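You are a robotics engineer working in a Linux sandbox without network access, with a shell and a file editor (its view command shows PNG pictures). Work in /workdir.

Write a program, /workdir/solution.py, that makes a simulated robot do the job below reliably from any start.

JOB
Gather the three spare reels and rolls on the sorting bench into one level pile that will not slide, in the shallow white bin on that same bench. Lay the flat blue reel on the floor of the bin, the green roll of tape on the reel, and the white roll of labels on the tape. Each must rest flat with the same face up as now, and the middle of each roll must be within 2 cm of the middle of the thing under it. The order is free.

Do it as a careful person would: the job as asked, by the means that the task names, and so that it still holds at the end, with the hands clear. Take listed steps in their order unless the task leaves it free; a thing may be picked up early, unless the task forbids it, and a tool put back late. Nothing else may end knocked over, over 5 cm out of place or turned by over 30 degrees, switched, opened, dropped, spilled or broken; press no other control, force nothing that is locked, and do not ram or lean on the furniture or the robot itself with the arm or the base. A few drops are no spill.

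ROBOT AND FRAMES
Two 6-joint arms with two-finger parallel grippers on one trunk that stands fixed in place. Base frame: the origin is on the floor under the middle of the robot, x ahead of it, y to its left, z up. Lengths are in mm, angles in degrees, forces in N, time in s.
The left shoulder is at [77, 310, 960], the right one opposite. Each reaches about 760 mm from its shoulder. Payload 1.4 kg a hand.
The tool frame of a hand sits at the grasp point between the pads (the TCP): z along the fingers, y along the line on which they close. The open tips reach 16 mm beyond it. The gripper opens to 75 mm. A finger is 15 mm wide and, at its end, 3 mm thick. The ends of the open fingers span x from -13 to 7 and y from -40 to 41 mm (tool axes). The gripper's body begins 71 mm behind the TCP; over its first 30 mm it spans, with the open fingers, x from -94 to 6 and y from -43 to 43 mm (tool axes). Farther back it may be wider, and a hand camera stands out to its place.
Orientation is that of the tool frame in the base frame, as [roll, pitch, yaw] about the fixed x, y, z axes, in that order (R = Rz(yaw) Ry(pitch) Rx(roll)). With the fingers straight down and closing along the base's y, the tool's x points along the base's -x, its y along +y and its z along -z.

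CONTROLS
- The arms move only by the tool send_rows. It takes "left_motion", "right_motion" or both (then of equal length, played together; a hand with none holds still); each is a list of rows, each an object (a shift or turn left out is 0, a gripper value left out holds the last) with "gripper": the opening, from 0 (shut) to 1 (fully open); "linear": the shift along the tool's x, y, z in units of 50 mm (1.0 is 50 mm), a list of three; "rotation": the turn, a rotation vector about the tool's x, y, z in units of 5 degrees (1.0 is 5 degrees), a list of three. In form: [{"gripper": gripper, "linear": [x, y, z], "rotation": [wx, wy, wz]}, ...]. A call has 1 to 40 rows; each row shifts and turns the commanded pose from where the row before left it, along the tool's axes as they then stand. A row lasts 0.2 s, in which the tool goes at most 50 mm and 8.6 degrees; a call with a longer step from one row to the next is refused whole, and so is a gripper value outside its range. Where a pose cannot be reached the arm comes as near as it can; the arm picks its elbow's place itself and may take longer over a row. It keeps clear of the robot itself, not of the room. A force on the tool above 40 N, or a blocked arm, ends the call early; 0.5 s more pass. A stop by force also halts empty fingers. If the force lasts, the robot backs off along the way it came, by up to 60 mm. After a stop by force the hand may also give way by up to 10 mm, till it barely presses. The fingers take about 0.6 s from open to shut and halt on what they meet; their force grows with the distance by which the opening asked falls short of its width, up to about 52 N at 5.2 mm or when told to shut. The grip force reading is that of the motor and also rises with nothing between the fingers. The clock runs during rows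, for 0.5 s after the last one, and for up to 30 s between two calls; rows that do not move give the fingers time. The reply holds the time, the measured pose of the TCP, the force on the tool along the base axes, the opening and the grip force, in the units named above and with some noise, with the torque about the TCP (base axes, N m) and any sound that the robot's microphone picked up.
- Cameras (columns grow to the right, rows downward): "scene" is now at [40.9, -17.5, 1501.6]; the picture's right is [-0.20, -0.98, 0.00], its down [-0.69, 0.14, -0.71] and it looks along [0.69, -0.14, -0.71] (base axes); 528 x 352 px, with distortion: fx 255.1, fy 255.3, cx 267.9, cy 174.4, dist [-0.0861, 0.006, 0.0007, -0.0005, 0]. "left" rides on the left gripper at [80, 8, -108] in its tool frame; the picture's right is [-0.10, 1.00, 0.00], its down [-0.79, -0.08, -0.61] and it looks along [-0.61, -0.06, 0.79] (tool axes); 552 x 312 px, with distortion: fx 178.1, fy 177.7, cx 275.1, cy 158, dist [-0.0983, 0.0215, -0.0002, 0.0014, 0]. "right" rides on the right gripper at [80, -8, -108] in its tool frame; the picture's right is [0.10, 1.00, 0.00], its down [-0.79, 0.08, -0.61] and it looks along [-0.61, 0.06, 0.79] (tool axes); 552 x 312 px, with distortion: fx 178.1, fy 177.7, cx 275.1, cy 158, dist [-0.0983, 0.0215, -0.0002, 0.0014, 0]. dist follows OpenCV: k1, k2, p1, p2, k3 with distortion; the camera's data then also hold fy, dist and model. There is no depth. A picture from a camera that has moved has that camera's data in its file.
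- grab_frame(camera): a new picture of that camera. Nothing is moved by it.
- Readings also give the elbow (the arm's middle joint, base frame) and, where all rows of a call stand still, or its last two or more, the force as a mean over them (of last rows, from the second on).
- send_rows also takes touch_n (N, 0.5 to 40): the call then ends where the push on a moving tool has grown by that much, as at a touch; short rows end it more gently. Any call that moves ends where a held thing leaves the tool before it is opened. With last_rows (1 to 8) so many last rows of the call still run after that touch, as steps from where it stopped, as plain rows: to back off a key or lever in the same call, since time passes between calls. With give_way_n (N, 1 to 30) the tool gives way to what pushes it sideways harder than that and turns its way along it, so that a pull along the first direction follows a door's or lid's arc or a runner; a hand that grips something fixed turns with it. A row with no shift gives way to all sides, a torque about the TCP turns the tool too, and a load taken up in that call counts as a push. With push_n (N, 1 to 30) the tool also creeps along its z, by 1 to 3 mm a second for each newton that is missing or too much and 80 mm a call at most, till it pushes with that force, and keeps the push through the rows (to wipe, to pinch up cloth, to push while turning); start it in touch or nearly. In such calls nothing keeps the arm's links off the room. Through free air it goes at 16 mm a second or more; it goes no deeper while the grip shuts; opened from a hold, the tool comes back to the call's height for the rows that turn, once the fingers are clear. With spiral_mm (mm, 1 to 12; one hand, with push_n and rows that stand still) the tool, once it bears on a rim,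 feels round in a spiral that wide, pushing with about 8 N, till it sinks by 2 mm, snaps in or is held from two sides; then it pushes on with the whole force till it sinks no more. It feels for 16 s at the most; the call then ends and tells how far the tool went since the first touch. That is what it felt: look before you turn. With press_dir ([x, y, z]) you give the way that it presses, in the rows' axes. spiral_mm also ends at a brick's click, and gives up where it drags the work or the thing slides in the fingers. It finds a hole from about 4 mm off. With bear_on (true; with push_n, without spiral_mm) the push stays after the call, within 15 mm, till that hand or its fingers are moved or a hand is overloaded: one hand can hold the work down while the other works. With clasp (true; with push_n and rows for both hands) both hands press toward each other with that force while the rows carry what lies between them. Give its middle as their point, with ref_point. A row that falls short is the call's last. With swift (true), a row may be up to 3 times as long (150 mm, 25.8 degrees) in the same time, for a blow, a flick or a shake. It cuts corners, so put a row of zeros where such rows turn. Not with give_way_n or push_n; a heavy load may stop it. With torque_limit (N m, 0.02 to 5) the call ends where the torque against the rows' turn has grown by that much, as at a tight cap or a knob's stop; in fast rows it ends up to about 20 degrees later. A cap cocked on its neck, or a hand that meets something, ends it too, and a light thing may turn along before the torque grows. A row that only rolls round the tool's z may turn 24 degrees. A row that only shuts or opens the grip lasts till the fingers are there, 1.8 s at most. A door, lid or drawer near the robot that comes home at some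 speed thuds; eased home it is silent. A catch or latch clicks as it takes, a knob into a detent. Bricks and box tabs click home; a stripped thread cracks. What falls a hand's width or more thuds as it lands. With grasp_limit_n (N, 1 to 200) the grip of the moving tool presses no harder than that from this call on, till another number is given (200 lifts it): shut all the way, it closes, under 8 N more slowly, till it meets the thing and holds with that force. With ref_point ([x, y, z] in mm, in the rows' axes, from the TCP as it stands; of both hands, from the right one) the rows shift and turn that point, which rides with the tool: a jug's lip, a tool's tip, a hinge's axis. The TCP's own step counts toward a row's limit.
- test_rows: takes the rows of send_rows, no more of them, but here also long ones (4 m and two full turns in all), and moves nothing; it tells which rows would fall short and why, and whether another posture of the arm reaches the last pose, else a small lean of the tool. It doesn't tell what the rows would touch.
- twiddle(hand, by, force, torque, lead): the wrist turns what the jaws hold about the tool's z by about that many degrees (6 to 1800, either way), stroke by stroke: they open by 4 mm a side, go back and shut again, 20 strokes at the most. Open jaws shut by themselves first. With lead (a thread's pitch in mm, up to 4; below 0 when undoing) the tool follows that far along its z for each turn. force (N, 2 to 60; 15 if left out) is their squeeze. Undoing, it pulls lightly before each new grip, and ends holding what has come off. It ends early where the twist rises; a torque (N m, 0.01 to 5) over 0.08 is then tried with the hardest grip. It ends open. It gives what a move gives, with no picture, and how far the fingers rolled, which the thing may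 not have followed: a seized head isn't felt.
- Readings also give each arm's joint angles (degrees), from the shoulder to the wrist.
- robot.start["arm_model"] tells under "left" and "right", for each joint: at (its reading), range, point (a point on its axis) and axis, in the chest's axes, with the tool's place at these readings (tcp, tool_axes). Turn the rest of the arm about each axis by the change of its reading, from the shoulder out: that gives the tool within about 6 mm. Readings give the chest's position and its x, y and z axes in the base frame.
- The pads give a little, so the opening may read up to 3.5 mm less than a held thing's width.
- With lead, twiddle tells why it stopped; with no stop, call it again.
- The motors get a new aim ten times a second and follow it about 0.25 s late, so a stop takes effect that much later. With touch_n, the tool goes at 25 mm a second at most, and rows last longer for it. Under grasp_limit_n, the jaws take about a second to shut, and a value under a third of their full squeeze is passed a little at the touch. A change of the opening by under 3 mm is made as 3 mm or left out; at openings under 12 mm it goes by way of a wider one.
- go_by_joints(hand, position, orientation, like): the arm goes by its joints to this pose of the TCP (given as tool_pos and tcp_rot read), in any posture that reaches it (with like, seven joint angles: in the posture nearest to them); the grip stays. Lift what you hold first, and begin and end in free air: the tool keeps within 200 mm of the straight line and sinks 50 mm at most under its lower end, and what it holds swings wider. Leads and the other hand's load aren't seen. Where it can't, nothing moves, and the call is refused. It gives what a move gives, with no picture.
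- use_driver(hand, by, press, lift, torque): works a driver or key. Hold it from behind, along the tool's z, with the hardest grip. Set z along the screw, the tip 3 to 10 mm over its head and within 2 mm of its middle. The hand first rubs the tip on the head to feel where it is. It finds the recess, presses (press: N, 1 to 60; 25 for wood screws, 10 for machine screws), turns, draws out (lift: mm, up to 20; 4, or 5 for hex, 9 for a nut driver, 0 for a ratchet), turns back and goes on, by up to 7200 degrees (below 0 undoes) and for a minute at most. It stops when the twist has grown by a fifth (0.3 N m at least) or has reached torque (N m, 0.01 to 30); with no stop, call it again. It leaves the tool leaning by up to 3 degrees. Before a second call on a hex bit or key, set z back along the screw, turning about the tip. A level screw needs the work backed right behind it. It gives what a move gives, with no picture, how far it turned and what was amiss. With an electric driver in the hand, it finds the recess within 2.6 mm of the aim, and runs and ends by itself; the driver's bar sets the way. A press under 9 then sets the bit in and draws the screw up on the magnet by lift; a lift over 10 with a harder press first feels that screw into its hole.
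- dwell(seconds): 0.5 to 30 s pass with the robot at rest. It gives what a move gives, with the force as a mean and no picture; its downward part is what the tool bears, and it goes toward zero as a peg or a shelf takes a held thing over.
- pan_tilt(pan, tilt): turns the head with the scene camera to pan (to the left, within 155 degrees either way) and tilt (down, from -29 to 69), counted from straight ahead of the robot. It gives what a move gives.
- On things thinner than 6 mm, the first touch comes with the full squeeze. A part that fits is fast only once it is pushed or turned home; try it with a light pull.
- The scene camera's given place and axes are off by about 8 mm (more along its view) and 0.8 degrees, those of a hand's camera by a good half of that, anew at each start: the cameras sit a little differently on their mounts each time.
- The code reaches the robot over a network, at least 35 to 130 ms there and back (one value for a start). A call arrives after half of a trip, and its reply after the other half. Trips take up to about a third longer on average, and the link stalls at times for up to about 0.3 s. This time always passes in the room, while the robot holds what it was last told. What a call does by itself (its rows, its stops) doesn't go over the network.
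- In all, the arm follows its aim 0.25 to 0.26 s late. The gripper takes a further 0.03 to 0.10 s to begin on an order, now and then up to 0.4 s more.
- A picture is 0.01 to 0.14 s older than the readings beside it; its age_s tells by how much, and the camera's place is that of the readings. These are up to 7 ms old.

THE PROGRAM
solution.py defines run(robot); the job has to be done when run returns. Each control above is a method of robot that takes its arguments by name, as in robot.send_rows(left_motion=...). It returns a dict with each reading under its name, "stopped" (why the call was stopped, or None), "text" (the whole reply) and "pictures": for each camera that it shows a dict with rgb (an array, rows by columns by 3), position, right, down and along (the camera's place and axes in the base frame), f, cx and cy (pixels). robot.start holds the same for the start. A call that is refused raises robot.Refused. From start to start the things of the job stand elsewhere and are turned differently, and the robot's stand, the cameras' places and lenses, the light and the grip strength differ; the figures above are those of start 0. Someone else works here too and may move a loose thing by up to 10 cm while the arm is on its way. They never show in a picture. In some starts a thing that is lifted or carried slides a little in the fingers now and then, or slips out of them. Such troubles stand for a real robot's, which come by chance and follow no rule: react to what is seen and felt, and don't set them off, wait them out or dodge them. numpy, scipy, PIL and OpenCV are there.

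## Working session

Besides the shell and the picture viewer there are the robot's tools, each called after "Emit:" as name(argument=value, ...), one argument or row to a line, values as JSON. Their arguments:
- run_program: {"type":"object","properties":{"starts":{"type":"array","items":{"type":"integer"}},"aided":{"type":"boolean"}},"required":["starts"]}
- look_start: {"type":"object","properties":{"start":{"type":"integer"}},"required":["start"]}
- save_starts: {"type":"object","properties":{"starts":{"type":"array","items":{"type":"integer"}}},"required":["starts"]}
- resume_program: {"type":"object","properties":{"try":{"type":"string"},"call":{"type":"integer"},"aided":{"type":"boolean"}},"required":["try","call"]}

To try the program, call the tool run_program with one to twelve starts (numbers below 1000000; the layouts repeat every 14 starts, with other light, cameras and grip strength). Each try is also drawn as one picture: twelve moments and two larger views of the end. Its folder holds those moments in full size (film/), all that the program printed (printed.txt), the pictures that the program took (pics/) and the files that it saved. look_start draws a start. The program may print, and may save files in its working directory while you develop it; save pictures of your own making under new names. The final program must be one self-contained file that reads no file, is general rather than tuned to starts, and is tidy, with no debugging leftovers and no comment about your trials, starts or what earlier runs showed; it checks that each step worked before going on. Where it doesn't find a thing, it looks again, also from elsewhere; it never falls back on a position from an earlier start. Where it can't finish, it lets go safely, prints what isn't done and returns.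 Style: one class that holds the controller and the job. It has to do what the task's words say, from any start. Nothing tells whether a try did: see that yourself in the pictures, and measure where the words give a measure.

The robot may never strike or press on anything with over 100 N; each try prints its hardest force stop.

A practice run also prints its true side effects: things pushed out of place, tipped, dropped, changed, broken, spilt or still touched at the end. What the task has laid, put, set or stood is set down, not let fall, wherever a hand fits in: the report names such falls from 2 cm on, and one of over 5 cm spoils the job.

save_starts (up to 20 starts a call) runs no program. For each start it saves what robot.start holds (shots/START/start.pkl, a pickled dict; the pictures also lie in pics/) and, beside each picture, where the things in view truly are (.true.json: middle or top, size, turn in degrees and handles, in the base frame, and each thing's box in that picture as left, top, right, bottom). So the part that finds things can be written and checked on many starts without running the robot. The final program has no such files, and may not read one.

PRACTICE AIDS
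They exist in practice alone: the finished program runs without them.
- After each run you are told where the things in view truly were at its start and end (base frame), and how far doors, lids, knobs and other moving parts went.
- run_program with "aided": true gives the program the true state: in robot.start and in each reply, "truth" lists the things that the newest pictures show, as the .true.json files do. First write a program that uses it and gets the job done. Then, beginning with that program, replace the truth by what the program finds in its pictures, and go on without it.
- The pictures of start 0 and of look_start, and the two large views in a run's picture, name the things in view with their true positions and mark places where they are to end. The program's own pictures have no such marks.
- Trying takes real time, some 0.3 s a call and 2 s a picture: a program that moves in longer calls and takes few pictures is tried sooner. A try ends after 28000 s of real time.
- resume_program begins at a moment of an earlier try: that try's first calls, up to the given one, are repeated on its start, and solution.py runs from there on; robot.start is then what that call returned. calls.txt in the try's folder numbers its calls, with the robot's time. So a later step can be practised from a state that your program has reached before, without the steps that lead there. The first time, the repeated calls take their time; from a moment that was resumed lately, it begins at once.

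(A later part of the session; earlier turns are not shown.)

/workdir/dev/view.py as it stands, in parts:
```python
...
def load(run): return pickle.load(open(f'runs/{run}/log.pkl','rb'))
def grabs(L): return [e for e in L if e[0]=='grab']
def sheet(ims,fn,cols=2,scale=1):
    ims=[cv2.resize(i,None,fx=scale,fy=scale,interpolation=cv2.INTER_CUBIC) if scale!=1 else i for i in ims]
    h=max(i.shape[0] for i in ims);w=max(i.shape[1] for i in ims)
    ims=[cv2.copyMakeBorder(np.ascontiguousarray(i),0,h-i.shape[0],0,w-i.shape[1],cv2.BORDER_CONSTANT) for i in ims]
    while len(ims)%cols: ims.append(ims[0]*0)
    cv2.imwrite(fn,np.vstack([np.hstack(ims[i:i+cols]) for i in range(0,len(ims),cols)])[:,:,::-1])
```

```bash
cd /workdir; ls; ls dev runs; cat dev/part1.py
```

```text
dev
pics
runs
shots
solution.py
start0
dev:
base.py
e2.py
part1.py
t1.py
t2.py
t3.py
t4.py
tools.py
view.py
vis0.py

runs:
002_start1
003_start1
004_start0
004_start10
004_start3
004_start5
"""Pile the blue reel, the green tape and the white label roll in the white bin.

The head camera maps the bench. Every grasp and every set-down is then steered by the
hand's own camera, which is first calibrated on the fingers that it sees.
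Lengths are in mm, angles in degrees.
"""
from functools import partial
from types import SimpleNamespace

import cv2
import numpy as np
from scipy.spatial.transform import Rotation

UP = np.array([0.0, 0.0, 1.0])
BENCH = 820.0
MAP_LOW, MAP_HIGH, MAP_STEP = np.array([200.0, -700.0]), np.array([950.0, 700.0]), 2.0

# Rings on a top face are (radius, colour, +1 if that colour lies inside the ring).
THINGS = {
    "reel": SimpleNamespace(name="blue reel", radius=35.0, height=22.0, colour="blue", grip=0.0,
                            face=(14, 30), waist=None, rings=[(10.4, "blue", -1)]),
    "tape": SimpleNamespace(name="green tape", radius=31.0, height=19.0, colour="lime", grip=0.0,
                            face=(23, 28), waist=31.0, rings=[(20.5, "lime", -1), (16.6, "cream", -1)]),
    "labels": SimpleNamespace(name="white label roll", radius=30.0, height=45.0, colour="white", grip=14.0,
                              face=(14, 26), waist=26.0, rings=[(10.4, "white", -1)]),
}
ORDER = ("reel", "tape", "labels")
BIN = SimpleNamespace(half=np.array([100.0, 70.0]), height=50.0, lip=4.0, wall=7.0, floor=3.0)

ARM_AXIS = {"left": np.array([60.0, 300.0]), "right": np.array([60.0, -300.0])}
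SIDE = {"left": 1.0, "right": -1.0}
OPENING = 75.0
PINCH = np.array([0.0, 0.0, 12.0])


# ---------------------------------------------------------------- geometry

def unit(vector):
    return vector / np.linalg.norm(vector, axis=-1, keepdims=True)


def turn(vector):
    """Rotation matrix of a rotation vector in degrees."""
    return Rotation.from_rotvec(vector, degrees=True).as_matrix()


def turn_between(start, end):
    """The smallest rotation that takes one direction to another."""
    return Rotation.align_vectors([end], [start])[0].as_matrix()


def angle_between(a, b):
    return float(np.degrees(np.arccos(np.clip(unit(a) @ unit(b), -1, 1))))


def ahead(heading):
    return np.array([np.cos(np.radians(heading)), np.sin(np.radians(heading)), 0.0])


def attitude(heading, tilt):
    """Tool axes that close level, with the fingers tilted from straight down toward a heading."""
    return turn(heading * UP) @ turn([0, -tilt, 0]) @ np.diag([-1.0, 1.0, -1.0])


def to_polar(hand, point):
    """Bearing, distance and height of a point about an arm's first joint."""
    x, y = point[:2] - ARM_AXIS[hand]
    return np.array([np.degrees(np.arctan2(y, x)), np.hypot(x, y), point[2]])


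def from_polar(hand, bearing, distance, height):
    return np.append(ARM_AXIS[hand], height) + distance * ahead(bearing)


def reachable(hand, position, axes):
    """Whether the arm takes this pose with some room left in its elbow and wrist."""
    upper, fore, elbow_offset = 264.0, 252.3, 13.8
    bearing, distance, height = to_polar(hand, position - 166.4 * axes[:, 2] - 44.0 * axes[:, 0])
    link = unit(np.array([axes[:, 2] @ ahead(bearing), axes[2, 2]]))
    wrist = np.array([distance - 20.0, height - 960.0]) - 74.0 * link
    span = np.linalg.norm(wrist)
    if not 150 < span < 508:
        return False
    fore_slope = np.arctan2(wrist[1], wrist[0]) - np.arccos((fore**2 + span**2 - upper**2) / (2 * fore * span))
    return abs(np.degrees(fore_slope - np.arctan2(link[1], link[0])) - elbow_offset) < 85


def within_reach(hand, position, axes):
    """The position, drawn toward the arm as far as is needed to reach it."""
    bearing, distance, height = to_polar(hand, position)
    for nearer in np.arange(distance, 150, -4.0):
        point = from_polar(hand, bearing, nearer, height)
        if reachable(hand, point, axes):
            return point
    return position


def sweep(hand, start, end, step):
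    """Poses from one (position, axes) to another, swung about the arm's first joint."""
    a, b = to_polar(hand, start[0]), to_polar(hand, end[0])
    first, last = turn(-a[0] * UP) @ start[1], turn(-b[0] * UP) @ end[1]
    twist = Rotation.from_matrix(first.T @ last).as_rotvec(degrees=True)
    length = np.linalg.norm((b - a) * [np.radians(max(a[1], b[1])), 1, 1])
    count = int(np.ceil(max(length / step, (np.linalg.norm(twist) + abs(b[0] - a[0])) / 6, 1e-3)))
    poses = []
    for part in np.arange(1, count + 1) / count:
        polar = a + part * (b - a)
        poses.append((from_polar(hand, *polar), turn(polar[0] * UP) @ first @ turn(part * twist)))
    return poses


def hand_points(gap):
    """Points on the fingers, the gripper's body and its camera, in the tool frame."""
    points = []
    for z, thick in ((16, 3), (4, 5), (-12, 8), (-26, 13), (-45, 19), (-65, 25)):
        for x in np.linspace(7, 0.74 * (z - 13) - 7, 4):
            points += [(x, side * (gap / 2 + thick), z) for side in (1, -1)]
    points += [(x, y, z) for x in (6, -44, -94) for y in (-45, -15, 15, 45) for z in (-71, -101)]
    points += [(-44 + 35 * x, 35 * y, z) for x, y, _ in map(ahead, range(0, 360, 60)) for z in (-140, -190)]
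    points += [(x, y, -112) for x in (25, 45, 65) for y in (-12, 12)]
    points += [(x, y, z) for x, z in ((70, -114), (90, -100), (103, -118)) for y in (-20, 0, 20)]
    return np.array(points, float)


def rim_points(kind):
    """Points round a thing's foot, from the middle of its top."""
    thing = THINGS[kind]
    return np.array([thing.radius * ahead(angle) for angle in range(0, 360, 30)]) - thing.height * UP


# ---------------------------------------------------------------- pictures

def ramp(value, zero, one):
    return np.clip((value - zero) / (one - zero), 0, 1).astype(np.float32)


def make_view(picture):
    """A picture with its camera and with colour maps, taken relative to the bench's green mat."""
    rgb = picture["rgb"].astype(np.float32)
    soft = cv2.GaussianBlur(rgb, (0, 0), 0.8)
    log = np.log(soft + 10)
    tones = np.dstack([log[..., 0] - log[..., 1], log[..., 2] - log[..., 1], log[..., 1]])
    red, blue, _ = np.moveaxis(tones, -1, 0)
    mat = (red < -0.35) & (-0.6 < blue) & (blue < -0.08) & (blue > red + 0.1)
    red, blue, light = np.moveaxis(tones - (np.median(tones[mat], 0) if mat.sum() > 500 else [-0.6, -0.26, 4.7]), -1, 0)
    maps = {
        "mat": ramp(red, 0.35, 0.2) * ramp(np.abs(blue), 0.3, 0.18) * ramp(light, -1.0, -0.75),
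        "blue": ramp(blue, 0.5, 0.8),
        "lime": ramp(blue, -0.15, -0.35) * ramp(red, 0.45, 0.25),
        "white": ramp(red, 0.2, 0.4) * ramp(np.abs(blue - 0.26), 0.42, 0.25) * ramp(light, -0.3, 0.15)
        * ramp(red - blue, 0.72, 0.55),
        "cream": ramp(red, 0.25, 0.55) * ramp(blue, 0.25, 0.05) * ramp(light, -0.45, -0.05),
        "card": ramp(red - blue, 0.6, 0.8) * ramp(red, 0.5, 0.7),
        "black": ramp(light, -0.25, -0.6) * ramp(blue, 0.9, 0.6),
        "bright": soft.mean(-1),
    }
    return SimpleNamespace(rgb=rgb, maps=maps, origin=np.array(picture["position"], float),
                           axes=np.array([picture["right"], picture["down"], picture["along"]], float),
                           focal=np.array([picture["f"], picture.get("fy", picture["f"])]),
                           middle=np.array([picture["cx"], picture["cy"]]), dist=picture.get("dist", np.zeros(5)))


def project(view, points):
    local = (points - view.origin) @ view.axes.T
    depth = np.maximum(local[..., 2], 1.0)
    x, y = local[..., 0] / depth, local[..., 1] / depth
    k1, k2, p1, p2, k3 = view.dist
    r2 = np.minimum(x * x + y * y, 5.0)
    gain = 1 + r2 * (k1 + r2 * (k2 + r2 * k3))
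    bent = np.stack([x * gain + 2 * p1 * x * y + p2 * (r2 + 2 * x * x),
                     y * gain + 2 * p2 * x * y + p1 * (r2 + 2 * y * y)], -1)
    return np.clip(bent * view.focal + view.middle, -2000, 2000)


def sample(image, pixels):
    pixels = pixels.astype(np.float32)
    return cv2.remap(image, pixels[..., 0], pixels[..., 1], cv2.INTER_LINEAR)


def level_grid(low, high, height, step=MAP_STEP):
    x, y = np.meshgrid(np.arange(low[0], high[0], step), np.arange(low[1], high[1], step), indexing="ij")
    return np.dstack([x, y, np.full_like(x, height)])


def mean_under(image, mask):
    return cv2.filter2D(image, -1, mask.astype(np.float32) / mask.sum())


def spot_round(view, kind, low, high, top, count):
    """The likeliest middles of a thing's top face at a given height, as (point, score)."""
    thing, border = THINGS[kind], 24
    grid = level_grid(low - border * MAP_STEP, high + border * MAP_STEP, top)
    pixels = project(view, grid)
    colour, bright = sample(view.maps[thing.colour], pixels), sample(view.maps["bright"], pixels)
    radius = np.hypot(*np.mgrid[-border:border + 1, -border:border + 1]) * MAP_STEP
    face = mean_under(colour, (radius >= thing.face[0]) & (radius <= thing.face[1]))
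    beyond = mean_under(colour, np.abs(radius - thing.radius - 9) < 3)
    hub = mean_under(bright, radius < 6) / (mean_under(bright, (radius > 14) & (radius < 26)) + 1)
    score = ramp(face, 0.3, 0.8) * ramp(hub, 0.95, 0.6) * (1 - 0.7 * beyond)
    grid, score = grid[border:-border, border:-border], score[border:-border, border:-border].copy()
    spots = []
    while len(spots) < count and score.max() > 0.1:
        best = np.unravel_index(score.argmax(), score.shape)
        spots.append((grid[best], float(score[best])))
        score[np.linalg.norm(grid - grid[best], axis=-1) < 25] = 0
    return spots


def spot_bin(view, middle, leeway, yaws):
    """The likeliest middle and yaw of the white bin's rim, from its silhouette near a guessed middle."""
    step, border = 4.0, 60
    grid = level_grid(middle - leeway - border * step, middle + leeway + border * step, middle[2], step)
    pixels = project(view, grid)
    white, shown = sample(view.maps["white"], pixels), sample(np.ones_like(view.maps["white"]), pixels)
    eye = view.origin - middle
    best = (-1.0, None, None)
    for yaw in yaws:
        rim = bin_corners(BIN.half, 0.0) @ turn(yaw * UP).T
        foot = bin_corners(BIN.half - BIN.lip, -BIN.height) @ turn(yaw * UP).T
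        foot = eye + (foot - eye) * eye[2] / (eye[2] + BIN.height)
        hull = cv2.convexHull(np.round(np.vstack([rim, foot])[:, 1::-1] / step + border).astype(np.int32))
        shape = cv2.fillConvexPoly(np.zeros((2 * border + 1,) * 2, np.uint8), hull, 1)
        band = np.ones((9, 9), np.uint8)
        contrast = white - 0.5 * shown
        score = mean_under(contrast, shape - cv2.erode(shape, band)) - mean_under(contrast, cv2.dilate(shape, band) - shape)
        score = score[border:-border, border:-border]
        cell = np.unravel_index(score.argmax(), score.shape)
        if score[cell] > best[0]:
            best = (score[cell], grid[border:-border, border:-border][cell], yaw)
    return best[1:]


def bin_corners(half, z):
    return np.array([[x * half[0], y * half[1], z] for x, y in ((1, 1), (1, -1), (-1, -1), (-1, 1))])


def round_outline(kind, eye):
    """The edges of a thing that an eye in the thing's frame sees: (points, along, outward, colour)."""
    thing = THINGS[kind]
    facing, distance = np.arctan2(eye[1], eye[0]), np.hypot(eye[0], eye[1])
    limit = np.arccos(min(thing.radius / distance, 0.9))
    near, far = np.linspace(0.15 - limit, limit - 0.15, 16), np.linspace(limit, 2 * np.pi - limit, 26)

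    def arc(radius, z, angles, rise, colour=thing.colour, sign=1):
        out = np.column_stack([np.cos(facing + angles), np.sin(facing + angles), 0 * angles])
        return radius * out + z * UP, np.cross(UP, out), sign * out + rise * UP, colour

    edges = [arc(thing.radius, 0, far if eye[2] > 0 else near, 1),
             arc(thing.radius, -thing.height, near if eye[2] > -thing.height else far, -1)]
    if thing.waist is None:
        edges.append(arc(thing.radius, -1.5, near, -1))
    elif distance > 0.5 * eye[2] + thing.radius:
        for sign in (1, -1):
            out = ahead(np.degrees(facing + sign * np.arccos(thing.waist / distance)))
            points = thing.waist * out - np.linspace(0.35, 0.65, 4)[:, None] * thing.height * UP
            edges.append((points, np.tile(UP, (4, 1)), np.tile(out, (4, 1)), thing.colour))
    if eye[2] > 0.25 * distance:
        edges += [arc(radius, 0, np.linspace(0, 2 * np.pi, 20, endpoint=False), 0, colour, sign)
                  for radius, colour, sign in thing.rings]
    return edges


def bin_outline(eye):
    """The bin's silhouette: the foot of the walls that face the eye and the rim of the others."""
    edges = []
    for axis, sign in ((0, 1), (0, -1), (1, 1), (1, -1)):
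        out, along = sign * np.eye(3)[axis], np.eye(3)[1 - axis]
        foot_shows = (eye @ out - BIN.half[axis]) * BIN.height > BIN.lip * eye[2]
        half, z = (BIN.half - BIN.lip, -BIN.height) if foot_shows else (BIN.half, 0.0)
        points = half[axis] * out + z * UP + np.linspace(-0.9, 0.9, 20)[:, None] * half[1 - axis] * along
        edges.append((points, np.tile(along, (20, 1)), np.tile(out, (20, 1)), "white"))
    return edges


def finger_outline(gap, _eye):
    """The inner and outer edges of both fingers as the hand's camera sees them, in the tool frame."""
    z = np.linspace(10, -24, 14)
    inner = np.column_stack([np.interp(z, [-26, -2, 13], [-35.5, -19.8, -6.9]), 0 * z + gap / 2 + 0.4, z])
    outer = np.column_stack([0 * z + 6.5, gap / 2 + np.interp(z, [-24, -12, 10], [12.2, 7.4, 3.5]), z])
    edges = []
    for side in (1, -1):
        for line, out in ((inner, -side), (outer, side)):
            points = line * [1, side, 1]
            edges.append((points, unit(np.gradient(points, axis=0)), np.tile([0.0, out, 0.0], (len(z), 1)), "black"))
    return edges


def find_edges(view, pixels, normals, colour, width):
    """How far along each normal the colour ends, to a fraction of a pixel, and whether it does."""
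    steps = np.arange(-width - 2, width + 2.01, 0.5)
    probes = pixels[:, None] + steps[:, None] * normals[:, None]
    aside = normals[:, None, ::-1] * [1, -1]
    rgb = sum(sample(view.rgb, probes + k * aside) for k in (-1, 0, 1)) / 3
    slope = np.linalg.norm(rgb[:, 4:] - rgb[:, :-4], axis=-1)
    slope = (slope[:, :-2] + 2 * slope[:, 1:-1] + slope[:, 2:]) / 4
    before, at, after = slope[:, :-2], slope[:, 1:-1], slope[:, 2:]
    member = sample(view.maps[colour], probes)
    drop, steps = member[:, :-8] - member[:, 8:], steps[4:-4]
    score = np.sqrt(at) * drop * (drop > 0.3) * (at > 8) * (at >= np.maximum(before, after))
    score *= np.exp(-0.5 * (steps / width) ** 2)
    best = (np.arange(len(pixels)), score.argmax(1))
    fraction = 0.25 * (before - after)[best] / np.minimum((before - 2 * at + after)[best], -1e-6)
    return steps[best[1]] + np.clip(fraction, -0.25, 0.25), score[best] > 0


def fit_outline(view, outline, centre, axes, spread, slack=8.0):
    """Fit a body's pose to the picture's edges.

    spread is the doubt in the given pose (three shifts, three turns) and slack how far off, in mm,
    an edge is looked for. The result's quality is the share of the outline that lies on an edge.
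    """
    state, prior = np.zeros(6), np.diag(1 / np.square(spread, dtype=float))
    size = np.array(view.rgb.shape[1::-1])
    widest = slack * view.focal[0] / np.linalg.norm(centre - view.origin)

    def pixels_of(points, at):
        return project(view, centre + at[:3] + points @ (turn(at[3:]) @ axes).T)

    for width in (max(widest, 3), max(0.6 * widest, 2.5), max(0.3 * widest, 2.5), 2, 2):
        edges = outline((view.origin - centre - state[:3]) @ turn(state[3:]) @ axes)
        points, along, outward = (np.vstack([edge[i] for edge in edges]) for i in range(3))
        colours = np.concatenate([[edge[3]] * len(edge[0]) for edge in edges])
        pixels = pixels_of(points, state)
        normals = unit((pixels_of(points + 0.2 * along, state) - pixels)[:, ::-1] * [1, -1] + 1e-9)
        normals *= np.where(np.sum(normals * (pixels_of(points + 0.2 * outward, state) - pixels), 1) < 0, -1, 1)[:, None]
        offsets, found = np.zeros(len(points)), np.zeros(len(points), bool)
        for colour in set(colours):
            rows = colours == colour
            offsets[rows], found[rows] = find_edges(view, pixels[rows], normals[rows], colour, width)
        found &= np.all((pixels > width + 3) & (pixels < size - width - 4), 1)
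        slopes = np.column_stack([np.sum((pixels_of(points, state + 0.1 * nudge) - pixels) * normals, 1) / 0.1
                                  for nudge in np.eye(6)])
        change = np.zeros(6)
        for scale in np.maximum(0.5, width * 0.7 ** np.arange(7)):
            weights = 2 * found / (1 + ((offsets - slopes @ change) / scale) ** 2) ** 2
            stiffness = slopes.T @ (slopes * weights[:, None]) + prior
            change = np.linalg.solve(stiffness, slopes.T @ (weights * offsets) - prior @ state)
        state = state + change
    good = found & (np.abs(offsets - slopes @ change) < 1.0)
    return SimpleNamespace(centre=centre + state[:3], axes=turn(state[3:]) @ axes, quality=float(good.mean()),
                           doubt=np.sqrt(np.diag(np.linalg.inv(stiffness))), pixels=pixels, good=good)
```

```bash
cd /workdir; cat dev/base.py; echo ------; cat dev/e2.py; echo ------; cat dev/view.py; echo -----; cat dev/tools.py; echo -----; cat dev/t4.py
```

```text
import numpy as np, pickle
from scipy.spatial.transform import Rotation as Ro
BASE={'left':np.array([60.,300]),'right':np.array([60.,-300])}
def ori(az,tilt,roll=0):
    return (Ro.from_euler('z',az,degrees=True)*Ro.from_euler('y',-tilt,degrees=True)).as_matrix()@np.diag([-1.,1,-1])@Ro.from_euler('z',roll,degrees=True).as_matrix()
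def azim(h,p):
    d=np.asarray(p)[:2]-BASE[h]; return np.degrees(np.arctan2(d[1],d[0]))
def rad(h,p): return np.linalg.norm(np.asarray(p)[:2]-BASE[h])
def polar(h,az,r,z): return np.array([*(BASE[h]+r*np.array([np.cos(np.radians(az)),np.sin(np.radians(az))])),z])
def reach(h,p,R):
    W=p-166.4*R[:,2]-44*R[:,0]; d=W[:2]-BASE[h]; r=np.linalg.norm(d); u=np.array([*(d/r),0])
    zz=np.array([R[:,2]@u,R[2,2]]); zz/=np.linalg.norm(zz)
    J=np.array([r-20,W[2]-960])-74*zz; L=np.linalg.norm(J)
    if L>508: return False
    b=np.degrees(np.arccos((264**2+252.3**2-L*L)/(2*264*252.3))); q3=180-b+13.76
    q1=90-np.degrees(np.arctan2(J[1],J[0]))-np.degrees(np.arccos((264**2+L*L-252.3**2)/(2*264*L)))
    q4=np.degrees(np.arctan2(-zz[1],zz[0]))-(q1+q3-90)
    return abs(q4)<85
class C:
    def __init__(s,robot):
        s.r=robot; s.last=robot.start; s.log=[('start',robot.start)]; s.truth={}; s.note(robot.start)
    def note(s,r):
        for t in r.get('truth',[]): s.truth[t['name']]=t
    def pose(s,h):
        return np.array(s.last[h+'_tool_pos']),Ro.from_euler('xyz',s.last[h+'_tcp_rot'],degrees=True).as_matrix()
    def rows(s,h,p,R,step=40,g=None):
        p0,R0=s.pose(h); rv=Ro.from_matrix(R0.T@R).as_rotvec()
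        a0,a1=azim(h,p0),azim(h,p); r0,r1=rad(h,p0),rad(h,p)
        L=np.linalg.norm([np.radians(a1-a0)*max(r0,r1),r1-r0,p[2]-p0[2]])
        n=max(1,int(np.ceil(max(L/step,np.degrees(np.linalg.norm(rv))/6))))
        out=[];Rc=R0;pc=p0
        Z=lambda a:Ro.from_euler('z',a,degrees=True).as_matrix()
        A=Z(-a0)@R0;B=Z(-a1)@R; rv=Ro.from_matrix(A.T@B).as_rotvec()
        for i in range(1,n+1):
            f=i/n; a=a0+(a1-a0)*f
            pn=polar(h,a,r0+(r1-r0)*f,p0[2]+(p[2]-p0[2])*f); Rn=Z(a)@A@Ro.from_rotvec(rv*f).as_matrix()
            row={'linear':(Rc.T@(pn-pc)/50).tolist(),'rotation':(Ro.from_matrix(Rc.T@Rn).as_rotvec(degrees=True)/5).tolist()}
            if g is not None: row['gripper']=g
            out.append(row); Rc=Rn;pc=pn
        return out
    def move(s,h,p,R,step=40,g=None,quiet=False,**k):
        p=np.array(p,float)
        s.last=s.r.send_rows(**{h+'_motion':s.rows(h,p,R,step,g)},**k); s.note(s.last)
        pm,Rm=s.pose(h)
        if not quiet: print(h,'cmd',p.round(1),'err',(pm-p).round(1),'rot',np.degrees(Ro.from_matrix(Rm@R.T).as_rotvec()).round(1),'F',s.last[h+'_contact_force'],s.last['stopped'],'t',s.last['time'],[v for k,v in s.last.items() if 'reach' in k])
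        s.log.append(('move',h,p,R,s.last))
    def grip(s,h,g,**k):
        s.last=s.r.send_rows(**{h+'_motion':[{'gripper':g}]},**k); s.note(s.last)
        print('grip',g,s.last[h+'_finger_gap'],s.last[h+'_gripper_force'],s.last['stopped']); s.log.append(('grip',h,g,s.last))
    def grab(s,c,tag=''):
        r=s.r.grab_frame(camera=c); s.note(r); s.log.append(('grab',c,r,s.last,dict(s.truth),tag)); return r
    def park(s,h):
        p,R=s.pose(h); sg=1 if h=='left' else -1
        if p[2]<1000: s.move(h,[p[0],p[1],1020],ori(azim(h,p),15))
        s.move(h,polar(h,70*sg,270,1040),ori(70*sg,20))
    def save(s): pickle.dump(s.log,open('log.pkl','wb'))
------
def run(robot):
    c=C(robot)
    c.park('left');c.park('right')
    c.last=robot.pan_tilt(pan=0,tilt=52); c.grab('scene')
    for name,top in (('terminal reel',842),('insulating tape',839),('label roll',865),('parts bin',900)):
        o=np.array(c.truth[name]['centre'])
        hs=[min(BASE,key=lambda h:rad(h,o))]
        for h in hs:
            az=azim(h,o); r=rad(h,o)
            t=next((t for t in range(20,56,2) if reach(h,polar(h,az,r-20,top+100),ori(az,t))),55)
            print(name,h,r,t)
            c.move(h,polar(h,az,min(r-60,450),1030),ori(az,t))
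            if name=='terminal reel':
                c.grab(h,'open')
                c.grip(h,.5);c.grab(h,'half');c.grip(h,0);c.grab(h,'shut');c.grip(h,1)
            for dr,dz,da in ((-40,140,0),(-20,95,0),(-20,95,3),(-20,95,0),(-20,95,-3),(-20,95,0),(-20,60,0),(-20,35,0),(-20,60,0)):
                c.move(h,polar(h,az+da,r+dr,top+dz),ori(az+da,t)); c.grab(h,name)
            c.move(h,polar(h,az,min(r-60,450),1030),ori(az,t))
            c.grab('scene')
            c.park(h)
    c.save()
------
import pickle,numpy as np,cv2
def load(run): return pickle.load(open(f'runs/{run}/log.pkl','rb'))
def grabs(L): return [e for e in L if e[0]=='grab']
def sheet(ims,fn,cols=2,scale=1):
    ims=[cv2.resize(i,None,fx=scale,fy=scale,interpolation=cv2.INTER_CUBIC) if scale!=1 else i for i in ims]
    h=max(i.shape[0] for i in ims);w=max(i.shape[1] for i in ims)
    ims=[cv2.copyMakeBorder(np.ascontiguousarray(i),0,h-i.shape[0],0,w-i.shape[1],cv2.BORDER_CONSTANT) for i in ims]
    while len(ims)%cols: ims.append(ims[0]*0)
    cv2.imwrite(fn,np.vstack([np.hstack(ims[i:i+cols]) for i in range(0,len(ims),cols)])[:,:,::-1])
-----
import sys; sys.path.insert(0,'/workdir/dev')
from view import *
np.set_printoptions(precision=1,suppress=True,linewidth=220)
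NAMES={'reel':'terminal reel','tape':'insulating tape','labels':'label roll','bin':'parts bin'}
def draw(V,o,S=4,half=60,extra=()):
    cx,cy=np.clip(np.median(o.pixels,0),0,[550,350]).astype(int); im=cv2.copyMakeBorder(V.rgb.astype(np.uint8),300,300,300,300,cv2.BORDER_CONSTANT)[cy+300-half:cy+300+half,cx+300-half:cx+300+half]
    im=cv2.resize(im,None,fx=S,fy=S,interpolation=cv2.INTER_CUBIC)
    for oo in (o,*extra):
      for p,g in zip(oo.pixels,oo.good): cv2.circle(im,tuple(((p-[cx-half,cy-half]+.5)*S-.5).round().astype(int).tolist()),1,(255,255,0) if g else (255,0,0),-1)
    return im
-----
from tools import *; from part1 import *
import time
T=[]
for run in ('004_start0','004_start3','004_start5','004_start10'):
    G=grabs(load(run)); g=G[0]; V=make_view(g[2]['pictures']['scene']); t0=time.time()
    for kind,t in THINGS.items():
        tr=np.array(g[4][NAMES[kind]]['centre']);tr[2]=820+t.height
        for c,s in spot_round(V,kind,MAP_LOW,MAP_HIGH,tr[2],3):
            o=fit_outline(V,partial(round_outline,kind),c,np.eye(3),[10,10,2,.5,.5,.1])
            0 and print(run,kind,'s %.2f q %.2f'%(s,o.quality),o.centre-tr)
    tb=g[4]['parts bin']; tr=np.array(tb['centre'])+[0,0,25]
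    gr=level_grid(MAP_LOW,MAP_HIGH,870,4.); w=cv2.blur(sample(V.maps['white'],project(V,gr)),(33,33)); c=gr[np.unravel_index(w.argmax(),w.shape)]; c,y=spot_bin(V,c,70,range(0,180,5)); o=fit_outline(V,bin_outline,c,turn(y*UP),[15,15,2,.5,.5,6],15)
    print('bin',c-tr,y,tb['yaw'],o.centre-tr,np.degrees(np.arctan2(o.axes[1,0],o.axes[0,0])),o.quality,time.time()-t0); T.append(draw(V,o,3.5,50))
    for i in (13,14,24,25,34,35):
        g=G[i]
        if g[1]=='scene': continue
        V=make_view(g[2]['pictures'][g[1]])
        c,y=spot_bin(V,tr,50,tb['yaw']+np.arange(-12,13,6)); o=fit_outline(V,bin_outline,c,turn(y*UP),[25,25,12,5,5,6],18)
        print('   ',i,c-tr,o.centre-tr,np.degrees(o.axes[:2,2]),'q%.2f'%o.quality,o.doubt)
        if i in (24,34): T.append(draw(V,o,1.4,125))
sheet(T,'/tmp/h.png',3)
```

View /workdir/start0/pics/000_scene.png

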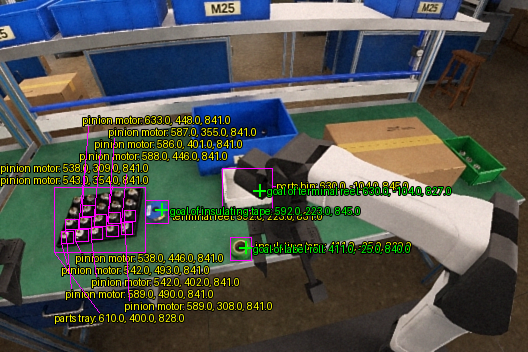

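```bash
cd /workdir; cat shots/0/pics/*scene*.true.json | head -c 3500; echo; ls runs/004_start0 runs/004_start0/film; python3 - <<'E'
import json,glob
for s in range(14):
    f=glob.glob(f'shots/{s}/pics/*scene*.true.json')[0]
    d=json.load(open(f))
    L=d if isinstance(d,list) else d.get('things',d)
    print(s,[(t['name'][:8],[round(x) for x in t['centre'][:2]],round(t.get('yaw',0))) for t in L])
E
```

```text
{"time_s": 0.0, "things": [{"name": "terminal reel", "centre": [592.0, 223.0, 831.0], "size": [70.0, 68.0, 22.0], "yaw": -177.0, "tilt": 0, "foot_top_z": [820.0, 842.0], "box": [145, 200, 168, 223]}, {"name": "parts bin", "centre": [630.0, -104.0, 845.0], "size": [200.0, 140.0, 50.0], "yaw": 89.0, "tilt": 0, "foot_top_z": [820.0, 870.0], "box": [222, 168, 272, 210]}, {"name": "insulating tape", "centre": [411.0, -25.0, 829.0], "size": [62.0, 62.0, 19.0], "yaw": 152.0, "tilt": 0, "foot_top_z": [820.0, 839.0], "box": [230, 237, 251, 260]}, {"name": "label roll", "centre": [601.0, -285.0, 842.0], "size": [60.0, 58.0, 45.0], "yaw": -18.0, "tilt": 0, "foot_top_z": [820.0, 865.0]}, {"name": "pinion motor", "centre": [538.0, 446.0, 841.0], "size": [29.0, 25.0, 37.0], "yaw": 158.0, "tilt": 0, "foot_top_z": [823.0, 860.0], "box": [75, 229, 88, 241]}, {"name": "pinion motor", "centre": [542.0, 493.0, 841.0], "size": [29.0, 25.0, 37.0], "yaw": 64.0, "tilt": 0, "foot_top_z": [823.0, 860.0], "box": [61, 231, 73, 243]}, {"name": "pinion motor", "centre": [542.0, 402.0, 841.0], "size": [29.0, 25.0, 37.0], "yaw": 57.0, "tilt": 0, "foot_top_z": [823.0, 860.0], "box": [91, 227, 102, 239]}, {"name": "pinion motor", "centre": [543.0, 354.0, 841.0], "size": [29.0, 25.0, 37.0], "yaw": 27.0, "tilt": 0, "foot_top_z": [823.0, 860.0], "box": [106, 225, 118, 236]}, {"name": "pinion motor",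 "centre": [538.0, 309.0, 841.0], "size": [29.0, 25.0, 37.0], "yaw": 166.0, "tilt": 0, "foot_top_z": [823.0, 860.0], "box": [121, 222, 132, 234]}, {"name": "pinion motor", "centre": [588.0, 446.0, 841.0], "size": [29.0, 25.0, 37.0], "yaw": 46.0, "tilt": 0, "foot_top_z": [823.0, 860.0], "box": [79, 217, 91, 228]}, {"name": "pinion motor", "centre": [589.0, 490.0, 841.0], "size": [29.0, 25.0, 37.0], "yaw": -58.0, "tilt": 0, "foot_top_z": [823.0, 860.0], "box": [65, 219, 78, 229]}, {"name": "pinion motor", "centre": [586.0, 401.0, 841.0], "size": [29.0, 25.0, 37.0], "yaw": 131.0, "tilt": 0, "foot_top_z": [823.0, 860.0], "box": [94, 214, 106, 226]}, {"name": "pinion motor", "centre": [587.0, 355.0, 841.0], "size": [29.0, 25.0, 37.0], "yaw": 96.0, "tilt": 0, "foot_top_z": [823.0, 860.0], "box": [108, 212, 120, 223]}, {"name": "pinion motor", "centre": [589.0, 308.0, 841.0], "size": [29.0, 25.0, 37.0], "yaw": 27.0, "tilt": 0, "foot_top_z": [823.0, 860.0], "box": [124, 210, 135, 221]}, {"name": "parts tray", "centre": [610.0, 400.0, 828.0], "size": [238.0, 192.0, 16.0], "yaw": -90.0, "tilt": 0, "foot_top_z": [820.0, 836.0], "box": [54, 187, 145, 252]}, {"name": "pinion motor", "centre": [633.0, 448.0, 841.0], "size": [29.0, 25.0, 37.0], "yaw": 117.0, "tilt": 0, "foot_top_z": [823.0, 860.0], "box": [82, 205, 95, 216]}]}
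runs/004_start0:
calls.txt
film
film.png
log.pkl
pics
printed.txt
solution.py

runs/004_start0/film:
00_0s.png
01_8s.png
02_13s.png
03_23s.png
04_26s.png
05_40s.png
06_44s.png
07_58s.png
08_62s.png
09_76s.png
10_81s.png
11_85s.png
0 [('terminal', [592, 223], -177), ('parts bi', [630, -104], 89), ('insulati', [411, -25], 152), ('label ro', [601, -285], -18), ('pinion m', [538, 446], 158), ('pinion m', [542, 493], 64), ('pinion m', [542, 402], 57), ('pinion m', [543, 354], 27), ('pinion m', [538, 309], 166), ('pinion m', [588, 446], 46), ('pinion m', [589, 490], -58), ('pinion m', [586, 401], 131), ('pinion m', [587, 355], 96), ('pinion m', [589, 308], 27), ('parts tr', [610, 400], -90), ('pinion m', [633, 448], 117)]
1 [('terminal', [739, 194], 111), ('parts bi', [510, -44], 14), ('insulati', [480, 179], 87), ('label ro', [637, -314], -129), ('pinion m', [492, 493], 64), ('pinion m', [488, 446], 158), ('pinion m', [492, 402], 57), ('pinion m', [493, 354], 27), ('pinion m', [539, 490], -58), ('pinion m', [538, 446], 46), ('pinion m', [488, 309], 166), ('pinion m', [536, 401], 131), ('pinion m', [537, 355], 96), ('parts tr', [560, 400], -90), ('pinion m', [582, 491], -145), ('pinion m', [583, 448], 117)]
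2 [('terminal', [591, 182], 53), ('parts bi', [542, -112], 174), ('insulati', [366, 207], -92), ('label ro', [632, -273], -91), ('pinion m', [488, 309], 166), ('pinion m', [493, 354], 27), ('pinion m', [539, 308], 27), ('pinion m', [492, 402], 57), ('pinion m', [537, 355], 96), ('pinion m', [582, 307], -103), ('pinion m', [536, 401], 131), ('pinion m', [488, 446], 158), ('pinion m', [583, 353], -122), ('parts tr', [560, 400], -90), ('pinion m', [538, 446], 46), ('pinion m', [584, 401], 80)]
3 [('terminal', [488, -4], -117), ('parts bi', [581, -182], -99), ('insulati', [438, -113], 101), ('label ro', [410, -402], 126), ('pinion m', [543, 304], 27), ('pinion m', [538, 259], 166), ('pinion m', [542, 352], 57), ('pinion m', [538, 396], 158), ('pinion m', [542, 443], 64), ('pinion m', [587, 305], 96), ('pinion m', [586, 351], 131), ('pinion m', [589, 258], 27), ('pinion m', [588, 396], 46), ('pinion m', [589, 440], -58), ('parts tr', [610, 350], -90), ('pinion m', [633, 303], -122)]
4 [('terminal', [566, 121], -88), ('parts bi', [465, -99], 177), ('insulati', [446, 260], 75), ('label ro', [467, -287], -46), ('pinion m', [538, 359], 166), ('pinion m', [543, 404], 27), ('pinion m', [589, 358], 27), ('pinion m', [542, 452], 57), ('pinion m', [587, 405], 96), ('pinion m', [632, 357], -103), ('pinion m', [538, 496], 158), ('pinion m', [586, 451], 131)]
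5 [('terminal', [572, 94], 153), ('parts bi', [439, -76], -158), ('insulati', [409, 255], 109), ('label ro', [357, -270], -152), ('pinion m', [488, 359], 166), ('pinion m', [539, 358], 27), ('pinion m', [493, 404], 27), ('pinion m', [537, 405], 96), ('pinion m', [582, 357], -103), ('pinion m', [492, 452], 57), ('pinion m', [583, 403], -122), ('pinion m', [536, 451], 131), ('pinion m', [628, 356], -103), ('pinion m', [488, 496], 158), ('parts tr', [560, 450], -90)]
6 [('terminal', [554, 192], -55), ('parts bi', [512, -42], 86), ('insulati', [439, 234], 50), ('label ro', [501, -193], -85), ('pinion m', [538, 459], 166), ('pinion m', [543, 504], 27), ('pinion m', [589, 458], 27), ('pinion m', [587, 505], 96), ('pinion m', [632, 457], -103), ('pinion m', [542, 552], 57)]
7 [('terminal', [637, 141], -173), ('parts bi', [522, -117], 170), ('insulati', [406, 42], 91), ('label ro', [450, -262], 101), ('pinion m', [542, 452], 57), ('pinion m', [538, 496], 158), ('pinion m', [543, 404], 27), ('pinion m', [538, 359], 166), ('pinion m', [542, 543], 64), ('pinion m', [586, 451], 131), ('pinion m', [587, 405], 96), ('pinion m', [588, 496], 46), ('pinion m', [589, 358], 27), ('pinion m', [589, 540], -58), ('parts tr', [610, 450], -90), ('pinion m', [634, 451], 80)]
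8 [('terminal', [531, 89], -37), ('parts bi', [465, -74], -159), ('insulati', [366, 188], -10), ('label ro', [536, -320], 144), ('pinion m', [438, 259], 166), ('pinion m', [443, 304], 27), ('pinion m', [489, 258], 27), ('pinion m', [487, 305], 96), ('pinion m', [442, 352], 57), ('pinion m', [532, 257], -103), ('pinion m', [486, 351], 131), ('pinion m', [533, 303], -122), ('pinion m', [438, 396], 158), ('parts tr', [510, 350], -90), ('pinion m', [534, 351], 80), ('pinion m', [488, 396], 46)]
9 [('terminal', [542, 120], 22), ('parts bi', [540, -163], -84), ('insulati', [500, 6], -11), ('label ro', [396, -167], 93), ('pinion m', [538, 446], 158), ('pinion m', [542, 402], 57), ('pinion m', [542, 493], 64), ('pinion m', [543, 354], 27), ('pinion m', [538, 309], 166), ('pinion m', [588, 446], 46), ('pinion m', [586, 401], 131), ('pinion m', [589, 490], -58), ('pinion m', [587, 355], 96), ('pinion m', [589, 308], 27), ('parts tr', [610, 400], -90), ('pinion m', [633, 448], 117)]
10 [('terminal', [479, 254], -173), ('parts bi', [410, 36], -91), ('insulati', [361, 254], 153), ('label ro', [519, -236], 119), ('pinion m', [488, 359], 166), ('pinion m', [493, 404], 27), ('pinion m', [539, 358], 27), ('pinion m', [492, 452], 57), ('pinion m', [488, 496], 158), ('pinion m', [582, 357], -103), ('sealed m', [580, -550], -92), ('pinion m', [583, 403], -122), ('parts tr', [560, 450], -90), ('pinion m', [538, 496], 46), ('pinion m', [492, 543], 64), ('pinion m', [628, 356], -103)]
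11 [('terminal', [606, 63], 139), ('parts bi', [444, -121], -18), ('insulati', [382, 40], -158), ('label ro', [624, -333], 59), ('pinion m', [488, 446], 158), ('pinion m', [492, 402], 57), ('pinion m', [492, 493], 64), ('pinion m', [493, 354], 27), ('pinion m', [488, 309], 166), ('pinion m', [538, 446], 46), ('pinion m', [536, 401], 131), ('pinion m', [539, 490], -58), ('pinion m', [537, 355], 96), ('pinion m', [539, 308], 27), ('parts tr', [560, 400], -90), ('pinion m', [583, 448], 117)]
12 [('terminal', [637, 158], 85), ('parts bi', [486, -83], -90), ('insulati', [422, 179], -129), ('label ro', [396, -345], 166), ('pinion m', [538, 446], 158), ('pinion m', [542, 493], 64), ('pinion m', [542, 402], 57), ('pinion m', [543, 354], 27), ('pinion m', [538, 309], 166), ('pinion m', [588, 446], 46), ('pinion m', [589, 490], -58), ('pinion m', [586, 401], 131), ('pinion m', [587, 355], 96), ('parts tr', [610, 400], -90), ('pinion m', [589, 308], 27), ('pinion m', [632, 491], -145)]
13 [('terminal', [560, 200], -111), ('parts bi', [646, -60], 91), ('insulati', [513, -31], -50), ('label ro', [661, -332], -71), ('pinion m', [538, 446], 158), ('pinion m', [542, 493], 64), ('pinion m', [542, 402], 57), ('pinion m', [543, 354], 27), ('pinion m', [538, 309], 166), ('pinion m', [588, 446], 46), ('pinion m', [589, 490], -58), ('pinion m', [586, 401], 131), ('pinion m', [587, 355], 96), ('pinion m', [589, 308], 27), ('parts tr', [610, 400], -90), ('pinion m', [633, 448], 117)]
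```

```bash
cd /workdir; cat > dev/t5.py <<'E'
from tools import *; from part1 import *
T=[]
for run,ids in (('004_start0',(24,34,41)),('004_start3',(14,34,41)),('004_start10',(24,34,41))):
    G=grabs(load(run))
    for i in ids:
        g=G[i]; T.append(g[2]['pictures'][g[1]]['rgb'])
sheet(T,'/tmp/h.png',3)
E
python3 dev/t5.py
```

```text
(no output)
```

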